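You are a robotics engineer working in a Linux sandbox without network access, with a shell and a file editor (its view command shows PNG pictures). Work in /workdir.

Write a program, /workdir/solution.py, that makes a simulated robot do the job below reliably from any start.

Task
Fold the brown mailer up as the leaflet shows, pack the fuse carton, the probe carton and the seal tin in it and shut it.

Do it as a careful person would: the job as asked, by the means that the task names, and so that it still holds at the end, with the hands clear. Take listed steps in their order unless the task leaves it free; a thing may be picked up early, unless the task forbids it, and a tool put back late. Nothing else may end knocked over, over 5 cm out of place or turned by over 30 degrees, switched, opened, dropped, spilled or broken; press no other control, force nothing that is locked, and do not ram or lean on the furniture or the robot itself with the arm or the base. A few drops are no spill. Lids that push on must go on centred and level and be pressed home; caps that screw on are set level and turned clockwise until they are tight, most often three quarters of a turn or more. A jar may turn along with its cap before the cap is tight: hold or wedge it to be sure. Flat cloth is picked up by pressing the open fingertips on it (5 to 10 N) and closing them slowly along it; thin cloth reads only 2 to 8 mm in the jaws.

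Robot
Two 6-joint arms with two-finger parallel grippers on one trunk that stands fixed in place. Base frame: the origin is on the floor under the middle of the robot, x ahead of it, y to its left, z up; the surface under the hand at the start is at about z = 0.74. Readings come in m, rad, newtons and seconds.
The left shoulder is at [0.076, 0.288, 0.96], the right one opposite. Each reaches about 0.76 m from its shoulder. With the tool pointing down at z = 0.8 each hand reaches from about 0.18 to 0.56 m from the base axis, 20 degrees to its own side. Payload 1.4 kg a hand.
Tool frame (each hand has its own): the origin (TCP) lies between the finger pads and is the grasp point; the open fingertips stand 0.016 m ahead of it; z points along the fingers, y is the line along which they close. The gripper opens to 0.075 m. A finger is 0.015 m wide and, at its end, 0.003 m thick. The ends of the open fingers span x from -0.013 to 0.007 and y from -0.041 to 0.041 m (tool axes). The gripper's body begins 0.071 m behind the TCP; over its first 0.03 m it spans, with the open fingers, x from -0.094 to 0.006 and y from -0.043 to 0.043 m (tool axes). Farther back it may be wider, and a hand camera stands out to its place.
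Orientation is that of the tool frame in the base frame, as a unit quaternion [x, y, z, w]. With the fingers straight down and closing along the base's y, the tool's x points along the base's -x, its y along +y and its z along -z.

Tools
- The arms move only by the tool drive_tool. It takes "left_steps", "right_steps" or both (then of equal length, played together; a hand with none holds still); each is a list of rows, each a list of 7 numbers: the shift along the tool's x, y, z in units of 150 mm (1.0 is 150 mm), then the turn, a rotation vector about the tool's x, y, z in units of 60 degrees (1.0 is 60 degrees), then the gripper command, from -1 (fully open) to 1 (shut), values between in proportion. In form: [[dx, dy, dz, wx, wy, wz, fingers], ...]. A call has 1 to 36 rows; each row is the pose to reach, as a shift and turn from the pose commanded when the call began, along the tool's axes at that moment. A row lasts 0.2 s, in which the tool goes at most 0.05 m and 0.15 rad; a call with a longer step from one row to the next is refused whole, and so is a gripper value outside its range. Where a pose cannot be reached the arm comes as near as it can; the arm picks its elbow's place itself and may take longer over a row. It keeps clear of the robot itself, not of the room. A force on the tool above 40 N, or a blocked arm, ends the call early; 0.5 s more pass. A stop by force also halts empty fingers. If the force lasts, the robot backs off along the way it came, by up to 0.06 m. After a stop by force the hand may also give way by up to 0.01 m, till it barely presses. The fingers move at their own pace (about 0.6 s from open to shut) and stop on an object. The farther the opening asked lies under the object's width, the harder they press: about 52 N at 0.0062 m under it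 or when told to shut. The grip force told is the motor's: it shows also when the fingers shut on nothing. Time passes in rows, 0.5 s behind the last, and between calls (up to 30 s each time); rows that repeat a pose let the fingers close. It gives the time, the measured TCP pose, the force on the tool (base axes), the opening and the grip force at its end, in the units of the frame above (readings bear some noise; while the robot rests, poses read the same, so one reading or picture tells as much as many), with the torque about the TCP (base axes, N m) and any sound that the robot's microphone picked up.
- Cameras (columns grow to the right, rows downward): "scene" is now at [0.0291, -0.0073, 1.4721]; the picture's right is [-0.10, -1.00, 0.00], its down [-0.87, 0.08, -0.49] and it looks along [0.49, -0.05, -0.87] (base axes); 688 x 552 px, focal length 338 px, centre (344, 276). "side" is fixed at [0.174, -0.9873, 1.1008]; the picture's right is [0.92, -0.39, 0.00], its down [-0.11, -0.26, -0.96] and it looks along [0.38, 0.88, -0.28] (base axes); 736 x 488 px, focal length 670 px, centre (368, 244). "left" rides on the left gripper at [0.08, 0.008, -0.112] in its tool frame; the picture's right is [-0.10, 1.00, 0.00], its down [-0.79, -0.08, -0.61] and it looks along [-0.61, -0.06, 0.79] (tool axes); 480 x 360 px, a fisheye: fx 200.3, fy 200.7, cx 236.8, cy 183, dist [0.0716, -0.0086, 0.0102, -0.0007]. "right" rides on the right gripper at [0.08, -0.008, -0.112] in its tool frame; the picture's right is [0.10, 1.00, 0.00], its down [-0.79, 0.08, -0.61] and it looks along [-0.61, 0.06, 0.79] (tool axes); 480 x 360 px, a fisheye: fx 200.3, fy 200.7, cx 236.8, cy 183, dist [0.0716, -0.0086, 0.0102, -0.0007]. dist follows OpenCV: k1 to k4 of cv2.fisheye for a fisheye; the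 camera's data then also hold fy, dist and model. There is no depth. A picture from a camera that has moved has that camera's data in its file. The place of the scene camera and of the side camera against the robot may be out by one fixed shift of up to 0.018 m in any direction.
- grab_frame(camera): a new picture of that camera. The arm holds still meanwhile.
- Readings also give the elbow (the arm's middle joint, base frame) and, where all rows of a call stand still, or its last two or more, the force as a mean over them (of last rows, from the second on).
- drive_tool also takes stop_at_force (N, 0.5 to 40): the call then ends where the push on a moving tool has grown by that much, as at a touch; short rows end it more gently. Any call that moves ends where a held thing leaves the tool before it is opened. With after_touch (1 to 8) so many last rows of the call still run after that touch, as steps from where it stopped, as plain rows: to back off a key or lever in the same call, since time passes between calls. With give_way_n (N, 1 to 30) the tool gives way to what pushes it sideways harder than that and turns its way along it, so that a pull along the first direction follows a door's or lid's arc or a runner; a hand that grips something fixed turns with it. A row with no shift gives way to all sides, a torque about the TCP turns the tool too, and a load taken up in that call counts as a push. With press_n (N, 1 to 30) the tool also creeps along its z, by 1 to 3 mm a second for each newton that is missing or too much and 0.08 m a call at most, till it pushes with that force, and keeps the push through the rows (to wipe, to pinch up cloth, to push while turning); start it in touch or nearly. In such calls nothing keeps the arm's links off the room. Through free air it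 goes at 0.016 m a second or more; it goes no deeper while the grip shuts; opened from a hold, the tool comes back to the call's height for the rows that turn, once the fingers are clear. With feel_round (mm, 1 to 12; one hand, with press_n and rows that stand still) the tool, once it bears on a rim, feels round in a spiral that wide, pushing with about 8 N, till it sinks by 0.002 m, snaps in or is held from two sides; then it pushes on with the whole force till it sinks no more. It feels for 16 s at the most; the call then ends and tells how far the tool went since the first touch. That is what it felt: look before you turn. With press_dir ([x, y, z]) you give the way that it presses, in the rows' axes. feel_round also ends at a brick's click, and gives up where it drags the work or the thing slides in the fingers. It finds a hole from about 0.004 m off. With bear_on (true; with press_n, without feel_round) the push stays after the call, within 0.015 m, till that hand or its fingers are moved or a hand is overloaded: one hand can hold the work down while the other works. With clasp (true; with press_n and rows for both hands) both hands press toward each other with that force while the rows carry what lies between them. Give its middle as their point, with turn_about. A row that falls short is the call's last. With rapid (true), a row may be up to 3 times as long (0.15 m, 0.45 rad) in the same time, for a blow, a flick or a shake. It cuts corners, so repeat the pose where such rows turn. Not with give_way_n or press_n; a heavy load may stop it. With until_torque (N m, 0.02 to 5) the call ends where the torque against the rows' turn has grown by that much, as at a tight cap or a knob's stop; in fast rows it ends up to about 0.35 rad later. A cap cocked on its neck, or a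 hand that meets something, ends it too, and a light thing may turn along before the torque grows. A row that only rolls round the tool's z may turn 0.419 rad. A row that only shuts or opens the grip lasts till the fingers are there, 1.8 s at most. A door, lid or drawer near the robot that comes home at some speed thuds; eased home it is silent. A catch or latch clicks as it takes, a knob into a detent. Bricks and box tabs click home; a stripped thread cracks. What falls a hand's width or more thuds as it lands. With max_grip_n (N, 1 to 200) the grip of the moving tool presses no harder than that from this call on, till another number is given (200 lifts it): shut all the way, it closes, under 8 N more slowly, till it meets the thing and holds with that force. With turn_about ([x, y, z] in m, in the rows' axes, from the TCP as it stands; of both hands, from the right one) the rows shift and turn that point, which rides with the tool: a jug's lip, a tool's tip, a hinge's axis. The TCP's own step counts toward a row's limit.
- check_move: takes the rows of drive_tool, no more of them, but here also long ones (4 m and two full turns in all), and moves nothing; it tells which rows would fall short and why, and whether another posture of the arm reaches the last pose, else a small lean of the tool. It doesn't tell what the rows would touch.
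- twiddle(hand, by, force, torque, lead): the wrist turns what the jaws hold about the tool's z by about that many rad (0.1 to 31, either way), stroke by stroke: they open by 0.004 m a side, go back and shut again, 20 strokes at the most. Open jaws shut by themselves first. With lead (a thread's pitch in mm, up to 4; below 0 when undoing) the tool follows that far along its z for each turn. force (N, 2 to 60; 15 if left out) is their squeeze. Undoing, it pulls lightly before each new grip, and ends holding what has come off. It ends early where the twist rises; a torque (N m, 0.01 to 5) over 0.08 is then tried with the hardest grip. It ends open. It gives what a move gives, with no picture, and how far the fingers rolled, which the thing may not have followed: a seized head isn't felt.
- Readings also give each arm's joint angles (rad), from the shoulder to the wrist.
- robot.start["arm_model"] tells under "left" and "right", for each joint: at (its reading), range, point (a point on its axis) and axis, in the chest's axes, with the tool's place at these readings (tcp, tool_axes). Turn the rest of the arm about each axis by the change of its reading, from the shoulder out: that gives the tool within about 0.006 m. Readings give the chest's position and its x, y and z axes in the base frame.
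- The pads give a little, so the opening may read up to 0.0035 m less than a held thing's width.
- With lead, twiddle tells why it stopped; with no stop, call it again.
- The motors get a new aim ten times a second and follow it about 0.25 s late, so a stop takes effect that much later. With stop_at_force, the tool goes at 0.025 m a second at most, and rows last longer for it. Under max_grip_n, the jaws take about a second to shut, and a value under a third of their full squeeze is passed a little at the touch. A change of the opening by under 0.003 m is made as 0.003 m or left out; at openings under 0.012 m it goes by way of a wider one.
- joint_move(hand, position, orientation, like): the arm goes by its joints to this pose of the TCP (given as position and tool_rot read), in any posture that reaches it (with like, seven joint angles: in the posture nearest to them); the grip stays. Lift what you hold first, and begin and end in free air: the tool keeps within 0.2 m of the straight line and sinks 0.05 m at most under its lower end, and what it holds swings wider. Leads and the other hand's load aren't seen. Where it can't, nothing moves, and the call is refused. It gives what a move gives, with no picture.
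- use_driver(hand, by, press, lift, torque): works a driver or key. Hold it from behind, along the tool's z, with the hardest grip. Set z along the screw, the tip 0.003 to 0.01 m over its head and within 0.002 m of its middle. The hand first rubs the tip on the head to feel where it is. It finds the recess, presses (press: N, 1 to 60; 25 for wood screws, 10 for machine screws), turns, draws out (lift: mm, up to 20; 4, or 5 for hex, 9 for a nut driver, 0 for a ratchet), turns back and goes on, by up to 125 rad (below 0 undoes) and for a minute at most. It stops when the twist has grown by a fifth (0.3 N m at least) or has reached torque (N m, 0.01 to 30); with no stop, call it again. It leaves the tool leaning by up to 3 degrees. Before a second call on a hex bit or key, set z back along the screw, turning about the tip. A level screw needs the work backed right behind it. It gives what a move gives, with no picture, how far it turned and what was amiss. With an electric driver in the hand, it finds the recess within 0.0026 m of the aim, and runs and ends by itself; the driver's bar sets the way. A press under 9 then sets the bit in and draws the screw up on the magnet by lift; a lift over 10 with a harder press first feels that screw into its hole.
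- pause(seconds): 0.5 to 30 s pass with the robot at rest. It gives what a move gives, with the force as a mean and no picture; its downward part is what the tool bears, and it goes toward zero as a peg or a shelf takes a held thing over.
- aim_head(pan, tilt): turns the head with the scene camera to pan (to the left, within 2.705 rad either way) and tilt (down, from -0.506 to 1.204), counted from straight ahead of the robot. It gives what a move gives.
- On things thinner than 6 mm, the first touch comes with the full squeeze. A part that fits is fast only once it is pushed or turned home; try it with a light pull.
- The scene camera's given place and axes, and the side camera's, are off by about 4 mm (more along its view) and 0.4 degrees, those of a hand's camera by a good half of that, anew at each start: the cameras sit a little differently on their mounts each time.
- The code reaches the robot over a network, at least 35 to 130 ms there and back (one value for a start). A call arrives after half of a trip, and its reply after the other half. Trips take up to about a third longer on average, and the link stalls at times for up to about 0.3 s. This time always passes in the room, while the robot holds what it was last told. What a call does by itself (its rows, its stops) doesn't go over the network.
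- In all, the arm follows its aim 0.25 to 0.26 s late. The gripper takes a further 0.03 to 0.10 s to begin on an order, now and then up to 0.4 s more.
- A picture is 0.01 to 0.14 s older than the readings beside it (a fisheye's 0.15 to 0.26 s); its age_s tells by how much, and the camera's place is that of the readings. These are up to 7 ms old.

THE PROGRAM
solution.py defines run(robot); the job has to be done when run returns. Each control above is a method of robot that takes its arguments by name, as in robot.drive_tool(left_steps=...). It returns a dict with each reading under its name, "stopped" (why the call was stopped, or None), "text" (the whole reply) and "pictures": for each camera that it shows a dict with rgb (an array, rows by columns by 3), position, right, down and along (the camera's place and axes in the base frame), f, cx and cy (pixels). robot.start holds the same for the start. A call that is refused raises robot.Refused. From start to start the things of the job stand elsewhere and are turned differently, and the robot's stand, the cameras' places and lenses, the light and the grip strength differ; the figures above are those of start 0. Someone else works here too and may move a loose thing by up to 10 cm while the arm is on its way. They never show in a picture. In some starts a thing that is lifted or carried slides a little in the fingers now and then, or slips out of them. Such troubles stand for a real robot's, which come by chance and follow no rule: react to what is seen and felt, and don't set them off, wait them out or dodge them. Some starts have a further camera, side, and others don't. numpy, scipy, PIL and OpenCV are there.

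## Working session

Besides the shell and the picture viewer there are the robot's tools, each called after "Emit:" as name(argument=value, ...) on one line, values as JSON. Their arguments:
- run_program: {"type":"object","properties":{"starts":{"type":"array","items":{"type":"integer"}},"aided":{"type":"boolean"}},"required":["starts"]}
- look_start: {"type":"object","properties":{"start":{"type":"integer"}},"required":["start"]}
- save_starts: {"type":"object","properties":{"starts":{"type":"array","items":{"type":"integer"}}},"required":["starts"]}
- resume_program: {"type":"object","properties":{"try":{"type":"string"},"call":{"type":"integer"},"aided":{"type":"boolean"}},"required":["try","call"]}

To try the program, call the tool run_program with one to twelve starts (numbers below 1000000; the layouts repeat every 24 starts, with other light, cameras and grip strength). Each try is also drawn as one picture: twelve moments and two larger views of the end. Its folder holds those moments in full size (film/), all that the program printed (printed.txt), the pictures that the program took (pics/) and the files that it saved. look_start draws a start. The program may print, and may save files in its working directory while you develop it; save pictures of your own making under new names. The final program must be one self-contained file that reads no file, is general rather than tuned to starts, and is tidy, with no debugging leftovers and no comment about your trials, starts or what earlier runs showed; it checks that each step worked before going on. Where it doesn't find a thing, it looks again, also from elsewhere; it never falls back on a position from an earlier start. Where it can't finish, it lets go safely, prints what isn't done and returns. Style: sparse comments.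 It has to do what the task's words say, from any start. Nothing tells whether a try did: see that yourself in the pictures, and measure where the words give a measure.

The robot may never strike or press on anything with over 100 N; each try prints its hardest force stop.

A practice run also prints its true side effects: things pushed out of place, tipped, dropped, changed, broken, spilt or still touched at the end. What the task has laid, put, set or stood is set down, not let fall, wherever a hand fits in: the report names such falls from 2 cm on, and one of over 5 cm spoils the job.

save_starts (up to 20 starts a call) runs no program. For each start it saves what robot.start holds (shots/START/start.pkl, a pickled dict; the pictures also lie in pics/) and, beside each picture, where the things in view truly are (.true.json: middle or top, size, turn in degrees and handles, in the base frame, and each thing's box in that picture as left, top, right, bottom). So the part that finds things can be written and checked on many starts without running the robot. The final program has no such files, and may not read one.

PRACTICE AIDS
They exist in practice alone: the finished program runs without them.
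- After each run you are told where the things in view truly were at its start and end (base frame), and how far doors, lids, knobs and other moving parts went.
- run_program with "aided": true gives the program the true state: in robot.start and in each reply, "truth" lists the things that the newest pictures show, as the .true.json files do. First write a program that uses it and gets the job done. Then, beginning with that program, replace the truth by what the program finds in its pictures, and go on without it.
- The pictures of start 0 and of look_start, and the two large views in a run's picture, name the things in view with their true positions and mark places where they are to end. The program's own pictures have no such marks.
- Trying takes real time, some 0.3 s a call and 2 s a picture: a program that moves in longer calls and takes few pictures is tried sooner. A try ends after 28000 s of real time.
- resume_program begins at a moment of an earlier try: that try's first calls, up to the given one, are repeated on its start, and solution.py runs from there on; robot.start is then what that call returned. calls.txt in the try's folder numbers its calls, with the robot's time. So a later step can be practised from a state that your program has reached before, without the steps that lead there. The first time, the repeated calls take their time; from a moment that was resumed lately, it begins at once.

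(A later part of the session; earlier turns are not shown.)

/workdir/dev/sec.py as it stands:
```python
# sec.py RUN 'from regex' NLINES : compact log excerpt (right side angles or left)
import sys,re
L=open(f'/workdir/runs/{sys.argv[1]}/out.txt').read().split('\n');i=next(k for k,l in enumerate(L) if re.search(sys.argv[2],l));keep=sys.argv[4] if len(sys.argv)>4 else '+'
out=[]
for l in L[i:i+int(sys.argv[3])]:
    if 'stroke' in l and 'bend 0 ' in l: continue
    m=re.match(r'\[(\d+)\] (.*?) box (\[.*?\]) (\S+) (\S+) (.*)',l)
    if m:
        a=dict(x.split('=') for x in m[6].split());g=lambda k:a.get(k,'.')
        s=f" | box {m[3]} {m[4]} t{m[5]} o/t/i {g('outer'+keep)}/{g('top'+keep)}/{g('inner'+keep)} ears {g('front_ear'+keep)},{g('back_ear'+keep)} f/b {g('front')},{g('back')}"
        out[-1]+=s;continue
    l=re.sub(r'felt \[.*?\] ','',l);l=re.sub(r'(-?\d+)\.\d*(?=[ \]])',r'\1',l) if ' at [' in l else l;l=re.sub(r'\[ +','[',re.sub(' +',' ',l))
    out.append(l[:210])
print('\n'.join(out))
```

```bash
cd /workdir; for d in runs/04[5-9]_start* runs/05[0-5]_start*; do f=$d/out.txt; [ -f $f ] || continue; if grep -q "top loaded" $f; then echo "--- $d"; awk '/DONE 8/{p=1} p||1' $f | grep -E "pry up . at \[ *-?(1[6-9]|2[0-9])[0-9] |top loaded|top broken|under . at \[ *-?22" | sed -E 's/\[[0-9]+\] //; s/ w [0-9.]+ \| box[^o]*o\/t\/i/ /; s/ears.*//' | head -12; fi; done | cut -c1-110 | head -230
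```

```text
--- runs/048_start0
under r at [222.5  -0.5   3.3] off [-0.8 -0.5 -0.8] push [ 0.4 -0.9  0. ] felt [-1.6 -0.6  0.6] w 36.7
top loaded r at [ 86.9 -13.   81.1] off [ 2.1 -5.  -6.4] push [-6.1  1.1 -6.5] felt [-5.8  0.8 -4.4] w 0.0
top loaded box [435, -4, 741] -92.0 0 top+=43 inner+=13 front_ear-=82 back_ear-=82 outer+=90 front_ear+=90 bac
top broken r at [ 72.7 -14.8  53.1] off [-5.4 -6.8 -6.8] push [ 1.5 -1.2 -4.7] felt [ 0.6  0.1 -4.5] w 0.0
top broken box [435, -4, 741] -92.0 0 top+=99 inner+=31 front_ear+=90 outer+=90 front_ear-=82 back_ear-=82 bac
top loaded r at [87.4  0.1 73.8] off [3.  8.1 9.7] push [ -4.8   2.2 -14.2] felt [ -4.1  -0.7 -11.1] w 0.0
top loaded box [452, 1, 741] -86.0 0 inner+=66 top+=50 back_ear-=83 front_ear-=82 front_ear+=99 outer+=61 back
top broken r at [86.2  5.6 79.3] off [-14.   13.6  24.6] push [ -2.    3.9 -16.4] felt [ -1.8   2.2 -13.6] w 0
top broken box [452, 1, 741] -86.0 0 inner+=67 back_ear-=83 front_ear-=82 top+=49 front_ear+=103 outer+=62 bac
--- runs/048_start10
under r at [225.2   0.    3.2] off [ 1.9  0.  -0.8] push [-1.   0.6 -0.8] felt [-1.  -2.  -0.1] w 37.4
top loaded r at [ 88.5 -11.9  80.2] off [ 3.8 -3.9 -7.2] push [-6.   0.7 -5.7] felt [-6.4  0.7 -4.3] w 0.0
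top loaded box [429, -2, 741] -91.0 0 top+=39 inner+=12 back_ear-=83 front_ear-=82 outer+=90 front_ear+=90 bac
top broken r at [ 73.1 -14.2  50.3] off [-5.  -6.2 -9.5] push [ 1.4 -1.  -4.7] felt [ 1.1 -0.3 -3.9] w 0.0
top broken box [429, -2, 741] -91.0 0 top+=98 inner+=39 front_ear+=90 outer+=90 back_ear-=83 front_ear-=82 bac
under l at [-225.6    0.3    4.1] off [-2.3  0.3  0. ] push [ 1.3  0.8 -0.6] felt [-0.  -0.1  0.4] w 35.7
top loaded l at [-94.6 -12.6  78.2] off [-9.7 -4.6 -9.3] push [ 7.4  0.8 -5.9] felt [ 7.6  0.6 -4.2] w 0.0
top loaded box [436, -1, 741] -87.0 0 outer+=90 inner+=90 back_ear+=90 top-=17 inner-=6 top+=91 front_ear+=90 
top broken l at [-83.1  -2.3  73.6] off [-5.2  5.7 13.6] push [  5.6   3.9 -16.4] felt [  7.3   5.9 -19.2] w 0
top broken box [443, -9, 741] -89.0 0 outer+=90 inner+=89 back_ear+=90 top-=85 top+=91 inner-=5 front_ear+=90 
--- runs/048_start23
under r at [224.9  -0.2   3.5] off [ 1.5 -0.2 -0.7] push [-0.7  0.5 -0.3] felt [-1.1 -0.7  1.2] w 34.8
top loaded r at [ 87.4 -13.3  80.4] off [ 3.4 -5.3 -6.2] push [-5.5  0.9 -5.3] felt [-4.9  0.3 -3.9] w 0.0
top loaded box [435, -2, 741] -91.0 0 top+=34 inner+=14 back_ear-=80 front_ear-=83 outer+=90 front_ear+=90 bac
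top broken r at [ 72.  -13.9  53.7] off [-6.7 -5.9 -5.3] push [ 1.3 -0.6 -5.9] felt [ 0.9  0.1 -4.4] w 0.0
top broken box [435, -2, 741] -91.0 0 top+=99 inner+=27 front_ear+=90 outer+=90 back_ear-=80 front_ear-=83 bac
under l at [-222.4   -2.8    2.4] off [ 0.9 -2.8 -1.4] push [-0.6 -0.7  0.4] felt [ 1.2 -0.8 -0.1] w 35.2
top loaded l at [-87.6 -14.   82. ] off [-2.8 -6.  -5.4] push [ 5.9  0.7 -6.6] felt [ 5.6 -0.1 -4.2] w 0.0
top loaded box [446, 2, 741] -85.0 0 outer+=90 inner+=90 back_ear+=90 top-=40 inner-=13 top+=91 front_ear+=90 
top broken l at [-71.1 -20.7  50.5] off [  6.9 -12.7  -9.4] push [-2.9 -1.3 -2.7] felt [-1.  -0.3 -3.2] w 0.0
top broken box [446, 2, 741] -85.0 0 outer+=90 inner+=90 back_ear+=90 inner-=37 top-=98 front_ear-=90 top+=91 
--- runs/048_start7
under r at [226.3  -0.2   6.2] off [ 3.1 -0.2  1.9] push [-1.7  0.9 -1.3] felt [-1.2 -0.9  1.2] w 37.0
top loaded r at [ 88.5 -13.   81.1] off [ 3.7 -5.  -6.4] push [-5.6  0.4 -5. ] felt [-5.9  0.5 -3.5] w 0.0
top loaded box [431, -4, 741] -91.0 0 top+=33 inner+=12 back_ear-=80 front_ear-=84 outer+=91 front_ear+=96 bac
top broken r at [ 73.1 -20.9  46.2] off [ -4.9 -12.9 -13.8] push [ 2.5 -1.4 -2.8] felt [ 1.2  0.1 -3. ] w 0.0
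top broken box [431, -4, 741] -91.0 0 inner+=45 top+=95 front_ear+=89 outer+=88 back_ear-=80 front_ear-=84 bac
top loaded l at [-90.  -12.7  80.6] off [-5.4 -4.7 -6.6] push [ 7.1  1.3 -7.2] felt [ 6.6  0.8 -4.5] w 0.0
top loaded box [434, -2, 741] -89.0 0 outer+=90 inner+=91 back_ear+=90 top-=36 inner-=12 top+=90 front_ear+=90
top broken l at [-71.7 -17.8  50.1] off [ 6.5 -9.8 -9.5] push [-2.4 -1.4 -3.6] felt [-1.4  0.1 -3.2] w 0.0
top broken box [434, -2, 741] -89.0 0 outer+=90 inner+=91 back_ear+=90 inner-=50 top-=85 front_ear-=89 top+=90
--- runs/049_start0
under r at [223.4  -1.2   2.5] off [ 0.1 -1.2 -1.5] push [-0.1 -0.4 -0.2] felt [ 0.3 -1.1 -1.1] w 34.7
top loaded r at [ 88.4 -13.7  81.6] off [ 3.8 -5.7 -5.7] push [-5.6  0.3 -5.6] felt [-5.8  1.1 -4.5] w 0.0
top loaded box [445, -4, 741] -90.0 0 top+=32 inner+=13 back_ear-=82 front_ear-=83 outer+=91 front_ear+=102 ba
top broken r at [ 73.2 -14.9  53.5] off [-4.9 -6.9 -6.3] push [ 1.2 -1.1 -5.3] felt [ 0.9 -0.8 -4.2] w 0.0
top broken box [445, -4, 741] -90.0 0 top+=93 inner+=39 front_ear+=89 outer+=88 back_ear-=82 front_ear-=83 bac
under l at [-224.8    0.1    4.7] off [-1.6  0.1  0.7] push [ 0.5 -0.4 -0.2] felt [ 0.1 -2.   1. ] w 36.4
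top loaded l at [-87.9 -10.9  83.9] off [-2.8 -2.9 -3.8] push [ 5.9  0.7 -5.1] felt [ 5.3  0.  -3.5] w 0.0
top loaded box [450, -1, 741] -89.0 0 outer+=90 inner+=92 back_ear+=90 top-=38 inner-=13 top+=88 front_ear+=90
top broken l at [-73.2 -16.6  51.8] off [ 4.6 -8.6 -8.5] push [-1.5 -1.  -4.4] felt [-0.5 -0.1 -4.3] w 0.0
top broken box [450, -1, 741] -89.0 0 outer+=90 inner+=92 back_ear+=90 top-=99 inner-=33 front_ear-=90 outer-=
--- runs/049_start17
under r at [223.6  -0.7   3.7] off [ 0.4 -0.7 -0.5] push [-0.2 -0.6 -0.5] felt [-0.8 -1.7  1.1] w 34.8
top loaded r at [ 88.7 -13.   81.8] off [ 4.1 -5.  -5.5] push [-5.6  0.6 -4.8] felt [-5.8 -0.1 -3.5] w 0.0
top loaded box [434, 1, 741] -91.0 0 top+=34 inner+=10 back_ear-=81 front_ear-=82 outer+=91 front_ear+=98 back
top broken r at [ 72.8 -18.2  50.7] off [ -5.3 -10.2  -9. ] push [ 1.9 -1.1 -3.9] felt [ 1.  -0.3 -3.5] w 0.0
top broken box [434, 1, 741] -91.0 0 inner+=42 top+=94 front_ear+=89 outer+=88 back_ear-=81 front_ear-=82 back
under l at [-223.5   -1.3    3. ] off [-0.2 -1.3 -0.9] push [-0.   0.4  0.2] felt [ 0.5 -1.4  1.6] w 36.1
top loaded l at [-86.5 -15.   83. ] off [-0.7 -7.  -5.2] push [ 5.4  0.6 -4.8] felt [ 5.5  0.4 -3.6] w 0.0
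top loaded box [437, 3, 741] -89.0 0 outer+=90 inner+=96 back_ear+=90 top-=32 inner-=12 top+=84 front_ear+=90 
top broken l at [-72.1 -17.   52.5] off [ 5.2 -9.  -8.5] push [-1.4 -0.5 -5.3] felt [-1.1 -0.6 -4.1] w 0.0
top broken box [437, 3, 741] -89.0 0 outer+=90 inner+=96 back_ear+=90 top-=98 inner-=32 front_ear-=89 top+=84 
--- runs/049_start23
under r at [225.5  -0.1   3.5] off [ 2.2 -0.1 -0.6] push [-0.6 -0.   0. ] felt [-0.7 -1.   1.6] w 34.8
top loaded r at [ 88.8 -14.6  79.7] off [ 4.1 -6.6 -7.7] push [-5.8  0.7 -5. ] felt [-6.1  1.  -2.9] w 0.0
top loaded box [441, -5, 741] -92.0 0 top+=31 inner+=12 back_ear-=79 front_ear-=82 outer+=90 front_ear+=90 bac
top broken r at [ 72.1 -15.6  51.2] off [-6.  -7.6 -8.7] push [ 1.8 -1.1 -4.7] felt [ 0.6 -0.2 -4.1] w 0.0
top broken box [441, -5, 741] -92.0 0 top+=98 inner+=32 front_ear+=90 outer+=90 back_ear-=79 front_ear-=81 bac
under l at [-223.4   -1.8    3.7] off [-0.  -1.8 -0.3] push [ 0.2 -0.4 -0.4] felt [-0.9  2.  -0.8] w 36.2
top loaded l at [-89.4 -12.7  83. ] off [-4.4 -4.7 -4.6] push [ 6.5  1.  -5.6] felt [ 6.   0.4 -4. ] w 0.0
top loaded box [443, -7, 741] -90.0 0 outer+=90 inner+=91 back_ear+=90 top-=30 inner-=12 top+=90 front_ear+=90
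top broken l at [-70.8 -16.9  51.4] off [ 7.1 -8.9 -8.8] push [-1.7 -0.5 -4.6] felt [-0.9  0.  -3.6] w 0.0
top broken box [443, -7, 741] -90.0 0 outer+=90 inner+=91 back_ear+=90 inner-=36 top-=99 front_ear-=90 top+=90
--- runs/052_start11
under r at [223.2  -0.2   4. ] off [-0.1 -0.2 -0.1] push [-0.  -0.3 -0.2] felt [-0.8 -0.6  0.7] w 35.0
top loaded r at [ 84.2 -13.5  83. ] off [-0.6 -5.5 -4.4] push [-4.  -0.3 -4.6] felt [-4.8 -0.2 -3.7] w 0.0
top loaded box [436, 6, 741] -90.0 0 top+=34 inner+=14 front_ear-=84 back_ear-=84 outer+=92 front_ear+=109 bac
top broken r at [ 80.3 -12.7  71.6] off [ 2.3 -4.7 11.7] push [ -6.1   6.5 -19.7] felt [ -8.    7.2 -20.6] w 0
top broken box [436, 6, 741] -90.0 0 top+=77 inner+=21 front_ear-=84 back_ear-=84 front_ear+=108 outer+=92 bac
under l at [-223.3   -2.4    1.8] off [ 0.  -2.4 -2.2] push [ 0.4  0.1 -0.7] felt [0.1 0.7 0. ] w 35.7
top loaded l at [-85.4 -13.5  81.4] off [-0.6 -5.5 -6.1] push [ 4.8  0.5 -4.7] felt [ 5.1  0.7 -3.5] w 0.0
top loaded box [441, 28, 741] -86.0 0 outer+=90 inner+=96 back_ear+=90 top-=38 inner-=14 top+=84 outer-=90 fro
top broken l at [-83.4 -12.3  74.8] off [-5.4 -4.3 14.9] push [  7.8   8.1 -21.9] felt [  8.4   7.7 -22.8] w 0
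top broken box [442, 28, 741] -87.0 0 outer+=90 inner+=96 back_ear+=90 top-=56 inner-=38 top+=84 front_ear-=10
--- runs/052_start16
under r at [224.1  -1.8   4.1] off [ 0.8 -1.8  0.1] push [-0.5  0.3 -0.4] felt [-0.3  0.   0.6] w 37.0
top loaded r at [ 86.1 -15.2  79.3] off [ 1.6 -7.2 -7.9] push [-6.   1.4 -6.6] felt [-5.6  1.  -4.5] w 0.0
top loaded box [441, 10, 741] -88.0 0 top+=35 inner+=11 back_ear-=84 front_ear-=84 outer+=92 front_ear+=107 ba
top broken r at [ 82.2 -14.1  70.3] off [ 4.  -6.1 10.7] push [ -6.4   6.9 -19.7] felt [ -8.2   7.3 -21. ] w 0
top broken box [441, 10, 741] -88.0 0 top+=82 inner+=11 back_ear-=84 front_ear-=84 front_ear+=106 outer+=92 ba
--- runs/052_start2
under r at [224.3  -1.4   3.3] off [ 1.  -1.4 -0.7] push [-0.6  0.1 -0.5] felt [-1.2 -0.7  0.6] w 36.4
top loaded r at [ 92.7 -16.8  75.5] off [  7.7  -8.8 -12.3] push [-6.6  0.7 -4.9] felt [-7.   0.5 -3.4] w 0.0
top loaded box [448, -3, 741] -91.0 0 top+=15 inner+=6 front_ear-=84 back_ear-=86 outer+=92 front_ear+=108 bac
top broken r at [76.9  2.6 77.6] off [-0.9 10.6 17.3] push [ -4.    3.5 -15.3] felt [ -7.2   6.4 -18.6] w 0.0
top broken box [455, 19, 741] -85.0 0 top+=15 inner+=5 back_ear-=89 front_ear-=98 front_ear+=95 outer+=90 back
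top loaded l at [-88.7 -13.   80.8] off [-3.9 -5.  -6.7] push [ 5.5  0.4 -5.2] felt [ 6.7  0.3 -4.5] w 0.0
top loaded box [458, 21, 741] -84.0 0 outer+=90 inner+=90 back_ear+=90 top-=47 inner-=9 top+=90 front_ear+=90 
top broken l at [-72.8 -15.   53.4] off [ 5.2 -7.  -6.5] push [-1.3 -0.7 -5. ] felt [-0.4  0.2 -4.3] w 0.0
top broken box [458, 21, 741] -84.0 0 outer+=90 inner+=90 back_ear+=90 top-=99 inner-=32 front_ear-=90 outer-=
--- runs/052_start20
under r at [223.6  -0.8   4.4] off [ 0.3 -0.8  0.3] push [-0.3  0.  -0.4] felt [-0.5 -1.3  0.8] w 34.7
top loaded r at [ 86.4 -12.9  82.1] off [ 1.4 -4.9 -5.6] push [-5.1  0.3 -5.1] felt [-5.4  0.5 -3.8] w 0.0
top loaded box [446, 2, 741] -89.0 0 top+=29 inner+=12 front_ear-=82 back_ear-=84 outer+=92 front_ear+=111 bac
top broken r at [78.7 -8.9 72.4] off [ 0.9 -0.9 12.3] push [ -5.6   6.  -18.7] felt [ -6.8   6.2 -19.2] w 0.0
top broken box [446, 2, 741] -89.0 0 top+=77 inner+=15 front_ear-=82 back_ear-=84 outer+=92 front_ear+=113 bac
--- runs/052_start23
under r at [222.8  -1.    2.9] off [-0.5 -1.  -1.2] push [ 0.3 -0.   0.4] felt [-1.1  0.3 -0.2] w 36.8
top loaded r at [ 86.2 -14.8  80.5] off [ 1.6 -6.8 -6.8] push [-4.2 -0.1 -3.6] felt [-5.2  1.  -3.8] w 0.0
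top loaded box [445, 2, 741] -90.0 0 top+=32 inner+=13 front_ear-=81 back_ear-=80 outer+=91 front_ear+=101 bac
top broken r at [ 72.  -18.5  49.1] off [ -6.2 -10.5 -10.6] push [ 2.1 -1.4 -3.6] felt [ 1.2 -0.5 -3.5] w 0.0
top broken box [445, 2, 741] -90.0 0 inner+=51 top+=84 front_ear+=89 outer+=88 front_ear-=81 back_ear-=80 back
--- runs/052_start4
under r at [222.6  -0.4   4.3] off [-0.7 -0.4  0.3] push [ 0.3 -0.5 -0.1] felt [-0.3 -1.1  1. ] w 36.8
top loaded r at [ 94.2 -15.3  78.1] off [10.4 -7.3 -8.2] push [-9.1  3.2 -9.6] felt [-7.4  1.1 -6.9] w 0.0
top loaded box [433, -2, 741] -91.0 0 top+=19 inner+=7 front_ear-=82 back_ear-=86 outer+=92 front_ear+=107 bac
top broken r at [89.9 11.1 79.3] off [11.  19.1 20.6] push [ -4.1   0.1 -13.7] felt [ -6.4   2.4 -13.3] w 0.0
top broken box [439, 9, 741] -89.0 0 top+=24 inner+=10 back_ear-=86 front_ear-=89 outer+=91 front_ear+=98 back
top loaded l at [-87.9 -13.4  82.2] off [-3.1 -5.4 -5.2] push [ 5.7  0.7 -5.6] felt [ 5.9  1.2 -3.9] w 0.0
top loaded box [441, 12, 741] -88.0 0 outer+=90 inner+=90 back_ear+=90 top-=43 inner-=14 top+=90 front_ear+=90
top broken l at [-76.  -23.1  44. ] off [  2.  -15.1 -15.8] push [-1.7 -0.6 -3.3] felt [-1.5 -0.5 -2.4] w 0.0
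top broken box [441, 12, 741] -88.0 0 outer+=90 inner+=90 back_ear+=90 inner-=46 front_ear-=90 top-=98 outer-=
--- runs/052_start7
under r at [223.8  -1.2   3.1] off [ 0.5 -1.2 -1.5] push [-0.3  0.1 -0.2] felt [-0.4 -0.8  0.5] w 36.7
top loaded r at [ 85.3 -13.8  81. ] off [ 0.8 -5.8 -6.1] push [-4.4 -0.  -5.2] felt [-5.1  0.8 -4.3] w 0.0
top loaded box [441, 0, 741] -90.0 0 top+=40 inner+=12 front_ear-=82 back_ear-=81 outer+=92 front_ear+=109 bac
top broken r at [ 70.5 -18.4  46.5] off [ -7.8 -10.4 -13. ] push [ 2.9 -1.8 -1.8] felt [ 1.4 -0.6 -5.2] w 0.0
top broken box [441, 0, 741] -90.0 0 inner+=66 front_ear+=89 top+=73 outer+=88 front_ear-=82 back_ear-=81 back
--- runs/052_start8
under r at [223.6  -0.2   3.1] off [ 0.3 -0.2 -1. ] push [-0.  -0.6  0.1] felt [-1.  -2.6  1.6] w 37.3
top loaded r at [ 86.8 -15.1  80.6] off [ 1.7 -7.1 -7.2] push [-5.8  0.9 -6.1] felt [-5.3 -0.6 -4.8] w 0.0
top loaded box [435, 2, 741] -89.0 0 top+=41 inner+=11 back_ear-=86 front_ear-=85 front_ear+=92 outer+=90 back
top broken r at [ 69.8 -23.1  40.8] off [ -7.9 -15.1 -19.6] push [ 2.  -2.1 -1.8] felt [ 0.6 -0.  -2.8] w 0.0
top broken box [435, 2, 741] -89.0 0 front_ear+=90 inner+=44 top+=98 back_ear-=86 front_ear-=85 outer+=90 fron
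top loaded l at [-89.  -12.   81.7] off [-3.8 -4.  -6.1] push [ 5.7  0.2 -5.5] felt [ 6.9  0.1 -5.2] w 0.0
top loaded box [439, 3, 741] -88.0 0 outer+=90 inner+=92 back_ear+=90 top-=39 inner-=10 top+=89 front_ear+=90 
top broken l at [-72.6 -18.   48.9] off [  5.1 -10.  -11.5] push [-2.  -1.2 -3.4] felt [-0.9 -0.3 -3.5] w 0.0
top broken box [439, 3, 741] -88.0 0 outer+=90 inner+=92 back_ear+=90 inner-=40 top-=98 front_ear-=90 outer-=8
--- runs/052_start9
under r at [223.8  -0.6   3.8] off [ 0.5 -0.6 -0.4] push [-0.3 -0.1 -0.3] felt [-1.5 -2.3  2.7] w 36.9
top loaded r at [ 87.5 -15.9  79.6] off [ 2.8 -7.9 -7.7] push [-6.   1.  -6.5] felt [-6.7  1.4 -4.5] w 0.0
top loaded box [446, 8, 741] -89.0 0 top+=30 inner+=11 front_ear-=82 back_ear-=84 front_ear+=111 outer+=93 bac
top broken r at [76.4  1.3 73.1] off [-1.7  9.3 13.4] push [ -3.    2.3 -13.3] felt [ -4.5   3.3 -15.1] w 0.0
top broken box [453, 15, 741] -85.0 0 top+=80 inner+=10 front_ear-=87 back_ear-=89 front_ear+=115 outer+=92 ba
--- runs/055_start11
under r at [222.5  -0.    3.8] off [-0.8 -0.  -0.1] push [ 0.3 -0.5 -0.1] felt [-0.6 -0.8  0.4] w 36.9
top loaded r at [ 85.6 -14.4  79.3] off [ 1.3 -6.4 -7.8] push [-4.3  0.2 -4.5] felt [-6.1  0.7 -4.2] w 0.0
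top loaded box [437, 10, 741] -89.0 0 top+=41 inner+=24 front_ear-=68 outer+=90 back_ear-=76 front_ear+=90 bac
top broken r at [ 84.3 -13.2  73.5] off [ 6.  -5.2 14.1] push [ -7.8   8.3 -22.1] felt [ -9.    8.5 -22.6] w 0
top broken box [437, 10, 741] -89.0 0 top+=70 inner+=25 front_ear-=69 outer+=90 front_ear+=90 back_ear-=76 bac
top loaded r at [81.  -8.1 71.9] off [ 4.6 -0.1 -1. ] push [ -3.9   1.4 -11.8] felt [-3.3 -1.3 -9.3] w 0.0
top loaded box [449, 14, 741] -86.0 0 top+=68 inner+=25 front_ear-=76 outer+=90 front_ear+=90 back_ear-=75 bac
top broken r at [70.6 -7.5 66.3] off [-8.8  0.5  8.4] push [ -0.7   1.2 -10.3] felt [-0.5  1.1 -8.1] w 0.0
top broken box [449, 14, 741] -86.0 0 top+=66 inner+=47 front_ear-=77 outer+=90 front_ear+=90 back_ear-=75 bac
top loaded r at [77.4 -9.1 68.2] off [ 1.  -1.1 -4.7] push [ 0.4 -1.7 -6. ] felt [-0.5 -2.6 -5.4] w 0.0
top loaded box [454, 12, 741] -87.0 0 top+=66 inner+=42 front_ear-=77 outer+=89 front_ear+=90 back_ear-=75 bac
top broken r at [ 68.9 -11.6  57.1] off [-10.5  -3.6  -0.9] push [ 1.3 -0.5 -6.4] felt [ 0.7 -0.2 -4.4] w 0.0
--- runs/055_start12
under r at [222.6  -1.2   2.8] off [-0.6 -1.2 -1.2] push [ 0.3 -0.3  0.3] felt [-0.7 -1.8  1.2] w 34.8
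top loaded r at [ 91.7 -24.5  69. ] off [  7.  -16.5 -18.4] push [-4.6  0.1 -2.2] felt [-5.1  1.5 -1.9] w 0.0
top loaded box [450, -2, 747] -90.0 3 top+=1 front_ear+=90 back_ear-=80 outer+=90 front_ear-=80 inner+=14 oute
top broken r at [101.  -40.9  28.5] off [ 22.9 -32.9 -31.3] push [-2.3  0.8 -3.5] felt [-3.3  1.2 -2.7] w 0.0
top broken box [448, -1, 741] -91.0 0 front_ear+=90 outer+=90 back_ear-=78 front_ear-=79 top+=3 back_ear+=90 i
--- runs/055_start15
under r at [222.3  -0.9   3.7] off [-1.  -0.9 -0.4] push [ 0.4 -0.4  0.1] felt [-0.6 -0.8  0.6] w 34.9
top loaded r at [ 86.6 -14.3  78.6] off [ 2.7 -6.3 -7.9] push [-4.4 -0.  -5.3] felt [-5.9  0.9 -4.7] w 0.0
top loaded box [437, 5, 741] -91.0 0 top+=31 inner+=30 front_ear-=80 outer+=90 back_ear-=78 front_ear+=90 back
top broken r at [ 84.5 -12.4  72.2] off [ 5.8 -4.4 13.3] push [ -7.5   7.8 -21.9] felt [ -8.7   8.  -22. ] w 0
top broken box [437, 5, 741] -91.0 0 top+=68 inner+=28 front_ear-=81 outer+=90 front_ear+=90 back_ear-=78 back
top loaded r at [81.  -9.3 70.8] off [ 4.5 -1.3 -3.9] push [ -3.4   1.  -10.5] felt [-2.2  0.  -6.8] w 0.0
top loaded box [442, 4, 741] -91.0 0 top+=66 inner+=28 front_ear-=81 outer+=90 front_ear+=90 back_ear-=76 back
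top broken r at [68.6 -6.  61.3] off [-9.7  2.   1.9] push [ 1.2 -1.  -7. ] felt [ 0.5 -0.  -5.7] w 0.0
top broken box [442, 4, 741] -91.0 0 top+=62 inner+=56 front_ear-=82 outer+=90 front_ear+=90 back_ear-=76 back
--- runs/055_start16
under r at [224.6  -1.5   4.6] off [ 1.3 -1.5  0.6] push [-0.8  0.3 -0.6] felt [-1.1 -1.5  0.6] w 34.8
top loaded r at [ 94.6 -17.4  75.8] off [ 10.1  -9.4 -11.5] push [-6.4  1.1 -6. ] felt [-7.6  2.4 -5.1] w 0.0
top loaded box [442, 14, 741] -89.0 0 top+=4 inner+=14 back_ear-=78 front_ear-=82 outer+=90 front_ear+=90 oute
top broken r at [ 99.1 -16.7  71.7] off [20.9 -8.7 12. ] push [-10.5   9.8 -25.2] felt [-11.5  10.2 -25.8] w 0
top broken box [442, 14, 741] -89.0 0 top+=8 inner+=14 back_ear-=78 front_ear-=82 outer+=90 front_ear+=90 oute
top loaded r at [ 95.6 -10.7  75.6] off [15.8 -2.7 -7.1] push [-6.9  0.7 -7.4] felt [-8.3  2.7 -7.9] w 0.0
top loaded box [451, 15, 741] -87.0 0 top+=5 inner+=16 back_ear-=80 front_ear-=84 outer+=90 front_ear+=90 back
top broken r at [100.1 -10.4  74.1] off [24.5 -2.4  6.5] push [ -8.4   5.9 -18.8] felt [ -9.6   7.  -19.3] w 0
top broken box [451, 15, 741] -87.0 0 top+=5 inner+=15 back_ear-=80 front_ear-=84 outer+=90 front_ear+=90 back
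--- runs/055_start18
under r at [225.2   0.5   3.9] off [ 1.9  0.5 -0.2] push [-0.8  0.1 -0.5] felt [-1.6 -1.2  0.5] w 37.0
top loaded r at [ 87.2 -11.6  81.1] off [ 3.  -3.6 -5.8] push [-6.4  1.3 -7.5] felt [-5.6  0.8 -4.4] w 0.0
top loaded box [452, 6, 741] -90.0 0 top+=28 inner+=27 front_ear-=82 back_ear-=80 outer+=90 front_ear+=90 back
top broken r at [67.5 -6.7 61.6] off [-10.9   1.3   2.4] push [ 0.9 -0.2 -7.5] felt [-0.8  0.4 -8.7] w 0.0
top broken box [452, 6, 741] -90.0 0 inner+=55 top+=61 front_ear-=83 outer+=90 front_ear+=90 back_ear-=80 back
top loaded r at [ 73.8 -15.9  66.2] off [-2.6 -7.9 -7.1] push [ 1.2 -1.4 -3.7] felt [ 0.4  0.1 -5.8] w 0.0
top loaded box [455, 5, 741] -90.0 0 inner+=51 top+=63 back_ear-=80 front_ear+=88 front_ear-=83 outer+=84 back
top broken r at [ 70.4 -17.4  50.4] off [-8.7 -9.4 -7.9] push [ 2.1 -0.8 -4.9] felt [ 1.  0. -4.] w 0.0
top broken box [455, 5, 741] -90.0 0 inner+=80 top+=55 front_ear+=89 back_ear-=80 outer+=86 front_ear-=83 back
--- runs/055_start19
under r at [221.9  -1.    3.4] off [-1.4 -1.  -0.5] push [ 0.7 -0.7  0.4] felt [-0.9 -1.9  0.6] w 36.7
top loaded r at [ 94.9 -12.3  77.7] off [11.  -4.3 -8.7] push [-5.9 -0.  -5.8] felt [-7.5  1.4 -7.7] w 0.0
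top loaded box [440, 3, 741] -90.0 0 top+=6 inner+=14 back_ear-=77 front_ear-=77 outer+=90 front_ear+=90 outer
top broken r at [100.  -11.6  73.6] off [21.2 -3.6 14.8] push [-10.2   9.  -24. ] felt [-11.9  10.2 -26.3] w 0
top broken box [441, 3, 741] -90.0 0 top+=7 inner+=14 back_ear-=78 front_ear-=77 outer+=90 front_ear+=90 outer
top loaded r at [94.4 -7.9 78. ] off [13.7  0.1 -5.7] push [-6.8  0.1 -5.4] felt [-9.2  3.3 -8.7] w 0.0
top loaded box [451, 7, 741] -87.0 0 top+=8 inner+=15 back_ear-=81 front_ear-=82 outer+=90 front_ear+=91 back_
top broken r at [99.  -7.3 77.1] off [23.3  0.7  8.1] push [ -8.    6.5 -18.3] felt [ -9.9   9.  -21. ] w 0.0
top broken box [451, 7, 741] -87.0 0 top+=8 inner+=15 back_ear-=81 front_ear-=83 outer+=90 front_ear+=91 back_
--- runs/055_start20
under r at [223.3  -1.3   2.9] off [ 0.1 -1.3 -1.1] push [ 0.  -0.5  0. ] felt [-1.  -1.6  1.3] w 37.0
top loaded r at [ 95.6 -13.   77.8] off [10.8 -5.  -9.7] push [-8.5  1.6 -6.9] felt [-9.7  2.5 -5.4] w 0.0
top loaded box [443, 4, 741] -90.0 0 top+=13 inner+=16 back_ear-=79 front_ear-=80 outer+=90 front_ear+=90 back
top broken r at [87.4 16.3 76.7] off [ 9.4 24.3 16.7] push [ -5.    0.3 -12.6] felt [ -6.8   2.5 -15.2] w 0.0
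top broken box [457, 16, 741] -82.0 0 top+=7 inner+=14 back_ear-=96 front_ear-=91 outer+=90 front_ear+=90 back
top loaded r at [ 94.4 -12.5  77.4] off [13.6 -4.5 -6.4] push [-7.2  1.2 -6.7] felt [-8.5  4.1 -8.1] w 0.0
top loaded box [458, 15, 741] -84.0 0 top+=6 inner+=14 back_ear-=81 front_ear-=84 outer+=90 front_ear+=90 back
top broken r at [ 99.5 -11.5  75.8] off [23.8 -3.5  6.6] push [ -7.7   5.8 -17.4] felt [ -8.6   6.8 -17.7] w 0
top broken box [458, 15, 741] -84.0 0 top+=6 inner+=14 back_ear-=81 front_ear-=84 outer+=90 front_ear+=90 back
top loaded r at [ 84.6 -13.   81.5] off [ 2.9 -5.  -3.2] push [-5.6  0.2 -5.6] felt [-5.7 -1.1 -5.2] w 0.0
top loaded box [465, 14, 741] -85.0 0 top+=36 inner+=26 front_ear-=82 back_ear-=80 outer+=90 front_ear+=90 bac
top broken r at [ 82.  -11.7  73.7] off [ 6.3 -3.7  3.4] push [ -3.9   3.3 -13.2] felt [ -4.5   3.1 -13.3] w 0
--- runs/055_start23
under r at [225.1   0.9   4.2] off [1.8 0.9 0.1] push [-0.7 -0.3 -0.7] felt [-0.4  0.1  0.6] w 36.6
top loaded r at [ 93.5 -15.6  73.2] off [  9.5  -7.6 -13.4] push [-7.2  1.2 -6.9] felt [-8.   1.5 -5.7] w 0.0
top loaded box [445, 0, 741] -91.0 0 top+=7 inner+=14 front_ear-=78 outer+=90 back_ear-=78 front_ear+=90 back_
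top broken r at [89.   9.5 75.3] off [10.3 17.5 16.3] push [ -6.    3.  -15.7] felt [ -8.1   5.4 -18.9] w 0.0
top broken box [457, 7, 741] -84.0 0 top+=8 inner+=14 front_ear-=81 back_ear-=78 outer+=90 front_ear+=90 back_
top loaded r at [ 95.1 -10.8  72.8] off [16.  -2.8 -8.9] push [-8.1  2.  -8.5] felt [-8.9  0.6 -8.6] w 0.0
top loaded box [462, 5, 741] -85.0 0 top+=9 inner+=14 front_ear-=79 outer+=90 front_ear+=90 back_ear-=76 back_
top broken r at [ 96.  -10.2  74.9] off [20.2 -2.2  8.5] push [ -7.4   6.1 -17.8] felt [ -8.3   6.5 -17.9] w 0
top broken box [462, 5, 741] -85.0 0 top+=10 inner+=14 front_ear-=79 outer+=90 back_ear-=76 front_ear+=90 back
top loaded r at [ 84.8 -12.6  79.6] off [ 3.9 -4.6 -4.4] push [-6.2  0.8 -7.2] felt [-5.7 -0.2 -5.4] w 0.0
top loaded box [467, 3, 741] -86.0 0 top+=28 inner+=26 front_ear-=80 back_ear-=73 outer+=90 front_ear+=90 back
```

```bash
cd /workdir; for s in 11 15 18; do python3 dev/sec.py 055_start$s 'DONE 8' 24 | cut -c1-200; done; cat dev/src/b_card.py | head -75
```

```text
== DONE 8 the left ears real 841
 stroke left room 0 bend 10 [(12, 37, 175)]
[348] fit m=0.69 s=1.00 n=309 [440. 6.2 740. ] -89.7 | true [434, 11, 741] -89.0 front=95~1(70)
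[355] pry in r at [242 -2 -0] off [6 -2 -0] push [-5 0 -4] w 46.0 | box [434, 11, 741] -89.0 t0 o/t/i ././. ears 80,82 f/b 70,75
[357] pry up r at [198 -7 53] off [-14 -4 -3] push [-1 0 -3] w 45.6 | box [434, 11, 741] -89.0 t0 o/t/i ./1/9 ears 80,82 f/b 70,75
[361] -- start the right side
[363] fit m=0.99 s=1.00 n=333 [440.4 4.8 740. ] -90.0 | true [434, 11, 741] -89.0 front=95~1(70) inner+=10~1(9) outer+=1~0(-0)
[366] under r at [222 -0 3] off [-0 -0 -0] push [0 -0 -0] w 36.9 | box [434, 11, 741] -89.0 t0 o/t/i 1/3/10 ears 80,82 f/b 70,75
[368] creased r at [72 -1 114] off [-1 -1 -2] push [0 -1 1 ] w 36.9 | box [434, 11, 741] -89.0 t0 o/t/i 91/11/21 ears 92,92 f/b 70,75
[372] -- lift the right side
[374] fit m=0.88 s=1.00 n=356 [439.7 3.4 740. ] -89.6 | true [434, 11, 741] -89.0 front=94~1(70) outer+=49~1(48) inner+=17~1(12)
[379] fit m=0.90 s=1.00 n=312 [440.9 5.7 740. ] -89.8 | true [434, 11, 741] -89.0 
[382] ears held l at [-102 6 61 ] off [-2 8 1] push [0 -0 -17] w 29.3 | box [438, 11, 742] -90.0 t0 o/t/i ./4/12 ears .,. f/b 81,92
[385] fit m=0.97 s=1.00 n=242 [444. 4.9 740. ] -90.6 | true [438, 11, 742] -90.0 front=82~1(81) back=91~0(92)
[388] fit m=0.98 s=1.00 n=338 [442.3 4.4 740. ] -89.6 | true [436, 10, 741] -89.0 front=81~0(82) back=80~0(nan)
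[391] fit m=0.97 s=1.00 n=314 [442.4 5.3 740. ] -89.6 | true [436, 10, 741] -89.0 
[394] ears held l at [-103 -7 64] off [-1 -7 4] push [3 1 -22] w 27.4 | box [437, 10, 742] -89.0 t0 o/t/i ./4/12 ears .,. f/b 92,80
[397] fit m=0.95 s=0.98 n=292 [444.1 4.3 740. ] -89.8 | true [437, 10, 742] -89.0 front=93~0(92) back=80~0(80)
== DONE 8 the left ears real 885
[366] fit m=0.98 s=0.98 n=385 [441.2 5.1 740. ] -90.1 | true [435, 6, 741] -90.0 
[373] pry in r at [237 -4 -0] off [1 -4 -1] push [-4 0 -3] w 46.6 | box [435, 6, 741] -90.0 t0 o/t/i ././. ears 84,82 f/b 74,75
[375] pry up r at [211 -4 54] off [3 -0 -1 ] push [-4 -0 -3] w 44.2 | box [435, 6, 741] -90.0 t0 o/t/i ./16/39 ears 84,82 f/b 74,75
[379] -- start the right side
[381] fit m=0.99 s=0.98 n=398 [441.3 5.3 740. ] -90.2 | true [435, 6, 741] -90.0 inner+=13~1(14) outer+=1~0(0)
[384] under r at [222 -0 3] off [-1 -0 -0] push [0 -0 0] w 34.9 | box [435, 6, 741] -90.0 t0 o/t/i ././14 ears 84,82 f/b 74,75
[386] creased r at [72 -1 115] off [-1 -1 -2] push [-0 -0 -0] w 34.7 | box [435, 6, 741] -90.0 t0 o/t/i 90/8/25 ears 89,89 f/b 74,75
[390] -- lift the right side
[392] fit m=1.00 s=0.99 n=418 [441.5 4.9 740. ] -90.1 | true [435, 6, 741] -90.0 outer+=47~1(47) inner+=19~1(16)
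[397] fit m=0.98 s=0.99 n=378 [441.9 5.7 740. ] -90.2 | true [436, 5, 741] -90.0 
[400] ears held l at [-105 -0 62] off [-1 1 4] push [2 0 -20 ] w 23.7 | box [436, 5, 741] -90.0 t0 o/t/i ./3/16 ears .,. f/b 92,83
[403] fit m=0.98 s=1.00 n=324 [442.1 3.7 740. ] -90.2 | true [436, 5, 741] -90.0 front=92~1(92) back=83~0(83)
[406] fit m=0.97 s=0.99 n=382 [441.5 4.1 740. ] -90.2 | true [436, 5, 741] -90.0 front=82~0(82) back=79~0(80)
[409] fit m=0.97 s=0.99 n=363 [441.3 4.3 740. ] -90.2 | true [436, 5, 741] -90.0 
[412] ears held l at [-101 -8 66] off [1 -8 7] push [3 2 -22] w 27.4 | box [437, 5, 741] -91.0 t0 o/t/i ./3/16 ears .,. f/b 92,79
[415] fit m=0.96 s=0.99 n=352 [443. 3.3 740. ] -90.3 | true [437, 5, 741] -91.0 front=92~0(92) back=79~0(79)
== DONE 8 the left ears real 821
[314] fit m=0.78 s=0.98 n=368 [440.4 6.3 740. ] -89.8 | true [451, 8, 741] -90.0 
[321] pry in r at [238 -3 -0] off [2 -3 -1] push [-4 0 -3] w 46.4 | box [451, 7, 741] -90.0 t0 o/t/i ././. ears 81,81 f/b 76,74
[323] pry up r at [195 -8 52] off [-13 -4 -3] push [-1 1 -2] w 46.0 | box [451, 7, 741] -90.0 t0 o/t/i ././11 ears 81,81 f/b 76,74
[327] -- start the right side
[329] fit m=0.99 s=0.98 n=408 [440.7 5.4 740. ] -90.0 | true [451, 7, 741] -90.0 inner+=10~1(11) outer+=1~0(0)
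[332] under r at [225 0 3] off [1 0 -0] push [-0 0 -0] w 37.0 | box [451, 7, 741] -90.0 t0 o/t/i ./2/12 ears 81,81 f/b 76,74
[334] creased r at [72 -3 115] off [-1 -3 -1] push [-1 0 -1] w 37.2 | box [451, 7, 741] -90.0 t0 o/t/i 90/9/22 ears 91,91 f/b 76,74
[338] -- lift the right side
[340] fit m=0.99 s=0.99 n=509 [440.7 5.7 740. ] -89.9 | true [451, 7, 741] -90.0 outer+=48~0(48) inner+=18~1(14)
[345] fit m=0.98 s=0.99 n=365 [441.1 6.7 740. ] -90.0 | true [451, 7, 741] -90.0 
[348] ears held l at [-104 4 61] off [-2 5 3] push [1 -1 -18] w 23.5 | box [451, 7, 741] -90.0 t0 o/t/i ./3/14 ears .,. f/b 84,92
[351] fit m=0.93 s=0.94 n=288 [440.5 5.6 740. ] -90.1 | true [451, 7, 741] -90.0 front=84~1(84) back=92~0(92)
[354] fit m=0.97 s=0.95 n=381 [439.2 5.7 740. ] -89.7 | true [450, 7, 741] -89.0 front=83~0(nan) back=80~0(81)
[357] fit m=0.95 s=0.95 n=349 [439. 5.6 740. ] -89.6 | true [450, 7, 741] -89.0 
[360] ears held l at [-102 -5 65] off [0 -4 6] push [2 1 -21] w 27.7 | box [452, 6, 741] -90.0 t0 o/t/i ./3/14 ears .,. f/b 92,80
[363] fit m=0.94 s=0.92 n=328 [441.7 4.9 740. ] -90.2 | true [452, 6, 741] -90.0 front=92~1(92) back=79~0(80)


# The mailer's frame: origin under the middle of its floor, x toward its right wall, y toward its lid.
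HALF = 1.5
FLOOR_X, FLOOR_Y, WALL = 98.4, 61.5, 68.0
EAR_X, LID_X, LID_Y, TUCK_Y = 95.0, 87.0, 129.4, 249.1
TOP_X, INNER_X, EDGE_X, TUCK_END = 166.4, 173.2, 240.2, 313.0
SIDE = {1: "+", -1: "-"}


def both_sides(half):
    return half + [(-x, y) for x, y in half[::-1]]


def make_panels():
    """name: (parent, point on the crease, outward direction, outline)"""
    notch = [(10, -129.3), (8.7, -124.3), (5, -120.6), (1, -119.4)]
    tuck = [(83, TUCK_Y), (83, 295), (81, 303), (76, 309.5), (67, TUCK_END)]
    panels = {
        "floor": (None, (0, 0), (0, 0), both_sides([(FLOOR_X, -FLOOR_Y), (FLOOR_X, FLOOR_Y)])),
        "front": ("floor", (0, -FLOOR_Y), (0, -1), both_sides([(EAR_X, -FLOOR_Y), (EAR_X, -129.3)] + notch)),
        "back": ("floor", (0, FLOOR_Y), (0, 1), both_sides([(EAR_X, FLOOR_Y), (EAR_X, LID_Y)])),
        "lid": ("back", (0, LID_Y), (0, 1), both_sides([(LID_X, LID_Y), (LID_X, TUCK_Y)])),
        "tuck": ("lid", (0, TUCK_Y), (0, 1), both_sides(tuck)),
    }
    ear = [(EAR_X, 64.5), (149, 64.5), (153, 68), (153, 113), (131, 125.5), (EAR_X, 128)]
    wing = [(LID_X, 132), (100, 136), (115, 145), (135, 166), (147, 187), (147, 225), (LID_X, 244)]
    outer = [(FLOOR_X, -62.5), (TOP_X, -62.5), (TOP_X, 62.5), (FLOOR_X, 62.5)]
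    top = [(TOP_X, -58.5), (INNER_X, -58.5), (INNER_X, 58.5), (TOP_X, 58.5)]
    inner = [(INNER_X, 58.5), (EDGE_X, 56), (EDGE_X, 44), (242.7, 43), (242.7, 21), (EDGE_X, 20)]
    inner = inner + [(x, -y) for x, y in inner[::-1]]
    for s, tag in ((1, "+"), (-1, "-")):
        for name, parent, x, outline in (
            ("front_ear", "front", EAR_X, [(x, -y) for x, y in ear]),
            ("back_ear", "back", EAR_X, ear),
            ("wing", "lid", LID_X, wing),
            ("outer", "floor", FLOOR_X, outer),
            ("top", "outer" + tag, TOP_X, top),
            ("inner", "top" + tag, INNER_X, inner),
        ):
            panels[name + tag] = (parent, (s * x, 0), (s, 0), [(s * u, v) for u, v in outline])
    return panels


PANELS = make_panels()
CREASES = [name for name in PANELS if name != "floor"]


def crease_line(name):
    _, point, out, _ = PANELS[name]
    return vec(*point, HALF), cross(vec(*out, 0), EZ)


def crease_length(name):
    return np.ptp(np.array(PANELS[name][3]) @ crease_line(name)[1][:2])


def lineage(name):
    return [] if name == "floor" else lineage(PANELS[name][0]) + [name]


def offspring(name):
    return [other for other in CREASES if name in lineage(other)]


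class Mailer:
    """Where the mailer is and how far each crease is folded."""

    def __init__(self, T, angles=None):
        self.T = T.copy()
        self.angles = dict.fromkeys(CREASES, 0.0) | (angles or {})

    def but(self, angles=None, T=None):
        return Mailer(self.T if T is None else T, self.angles | (angles or {}))
```

```bash
cd /workdir; for s in 15 23 4 16 20 9 18 7 11 12 19; do echo "--- $s"; grep -E "front=[0-9]+~[0-9.]+\([0-9]+\) back|ears held . at" runs/055_start$s/out.txt | awk '/ears held/{p=1} p' | sed -E 's/fit .*\] -?[0-9.]+ (front.*)/\1/; s/felt.*w /w /' | head -5 | cut -c1-120; done
```

```text
--- 15
[400] ears held l at [-105.    -0.5   62.7] off [-1.8  1.   4.8] push [  2.6   0.7 -20. ] w 23.7
[403] front=92~1(92) back=83~0(83)
[406] front=82~0(82) back=79~0(80)
[412] ears held l at [-101.9   -8.7   66.9] off [ 1.1 -8.1  7.5] push [  3.    2.4 -22.8] w 27.4
[415] front=92~0(92) back=79~0(79)
--- 23
[398] ears held l at [-105.9    1.8   61.7] off [-1.   3.   3.9] push [  1.5  -0.3 -19. ] w 23.6
[401] front=86~1(86) back=91~0(92)
[404] front=82~0(83) back=79~0(80)
[410] ears held l at [-102.2   -7.3   65.5] off [ 1.2 -6.8  6.1] push [  2.6   2.1 -22.2] w 28.2
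[413] front=91~1(92) back=79~0(79)
--- 4
[398] ears held l at [-105.     3.6   58.2] off [-1.9  5.4 -1.3] push [ -0.   -1.4 -16.2] w 27.6
[401] front=73~1(72) back=92~0(92)
[404] front=71~0(72) back=81~0(nan)
[410] ears held l at [-109.7   -5.5   54.9] off [-5.3 -4.9 -3.8] push [  2.8   1.1 -20. ] w 25.3
[413] front=92~0(93) back=82~0(82)
--- 16
[365] ears held l at [-106.4    2.9   62.8] off [-2.9  4.8  4.9] push [  2.2  -0.2 -19.4] w 23.4
[368] front=93~1(92) back=92~0(92)
[386] ears held l at [-103.1   -6.3   70.9] off [ 0.7 -5.3 11.4] push [  3.9   2.3 -22.3] w 27.9
[389] front=93~0(92) back=78~0(78)
[392] front=82~0(83) back=77~0(77)
--- 20
[352] ears held l at [-106.     1.7   58.8] off [-3.1  3.4  0.9] push [  1.5  -0.5 -18.1] w 22.1
[355] front=90~1(91) back=92~0(92)
[373] ears held l at [-102.7   -7.9   67. ] off [ 0.8 -7.4  7.5] push [  3.5   2.  -21.8] w 27.7
[376] front=92~0(92) back=78~0(78)
[379] front=83~0(83) back=78~0(78)
--- 9
[460] ears held l at [-106.9    3.5   61.4] off [-2.8  4.5  3.5] push [  1.5  -0.8 -18.4] w 23.2
[463] front=84~1(85) back=92~0(92)
[466] front=82~0(83) back=79~0(80)
[472] ears held l at [-105.2   -1.1   61.4] off [-2.1 -0.8  1.9] push [  1.8   0.7 -20. ] w 27.4
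[475] front=92~1(92) back=84~0(84)
--- 18
[348] ears held l at [-104.6    4.4   61.6] off [-2.   5.9  3.8] push [  1.2  -1.  -18.5] w 23.5
[351] front=84~1(84) back=92~0(92)
[360] ears held l at [-102.1   -5.    65.6] off [ 0.7 -4.5  6.1] push [  2.3   1.6 -21.8] w 27.7
[363] front=92~1(92) back=79~0(80)
[381] ears held l at [-102.6   -7.5   66.8] off [ 0.4 -6.9  7.3] push [  3.1   2.  -21.2] w 27.3
--- 7
[417] ears held l at [-104.4    2.8   60.7] off [-1.3  4.9  2.4] push [  0.8  -0.8 -17.9] w 23.8
[420] front=89~1(90) back=92~0(92)
[438] ears held l at [-102.9   -7.8   67.9] off [ 0.9 -7.2  8.3] push [  3.9   2.2 -22.4] w 28.0
[441] front=91~0(92) back=79~0(78)
[444] front=83~0(83) back=78~0(78)
--- 11
[382] ears held l at [-102.9    6.2   61. ] off [-2.3  8.4  1.5] push [  0.8  -0.9 -17.2] w 29.3
[385] front=82~1(81) back=91~0(92)
[388] front=81~0(82) back=80~0(nan)
[394] ears held l at [-103.    -7.9   64.2] off [-1.  -7.   4.7] push [  3.1   1.9 -22.4] w 27.4
[397] front=93~0(92) back=80~0(80)
--- 12
[371] ears held l at [-104.3    0.2   58.9] off [-1.8  1.5  1. ] push [  1.   -0.4 -17.6] w 23.3
[374] front=88~1(90) back=93~0(92)
[384] front=84~1(86) back=91~0(92) outer+=44~1(nan) inner+=8~3(14)
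[431] ears held l at [-102.   -11.5   64.6] off [  1.7 -11.1   5.1] push [  2.3   2.4 -20. ] w 27.7
[434] fit  m=0.91 s=1.00 n=310 [447.6   6.9 739.9] -88.1 | true [458, 4, 741] -88.0 tuck=14~1(17) front=92~0(92) back=80
--- 19
[382] ears held l at [-106.6    0.6   60.2] off [-3.5  2.4  2.4] push [  2.2   0.2 -18.6] w 23.4
[385] front=92~1(92) back=92~0(92)
[403] ears held l at [-103.9   -6.8   67.1] off [-0.2 -5.8  7.6] push [  3.7   2.2 -21.5] w 27.9
[406] front=92~0(92) back=80~0(79)
[409] front=81~0(82) back=79~0(79)
```

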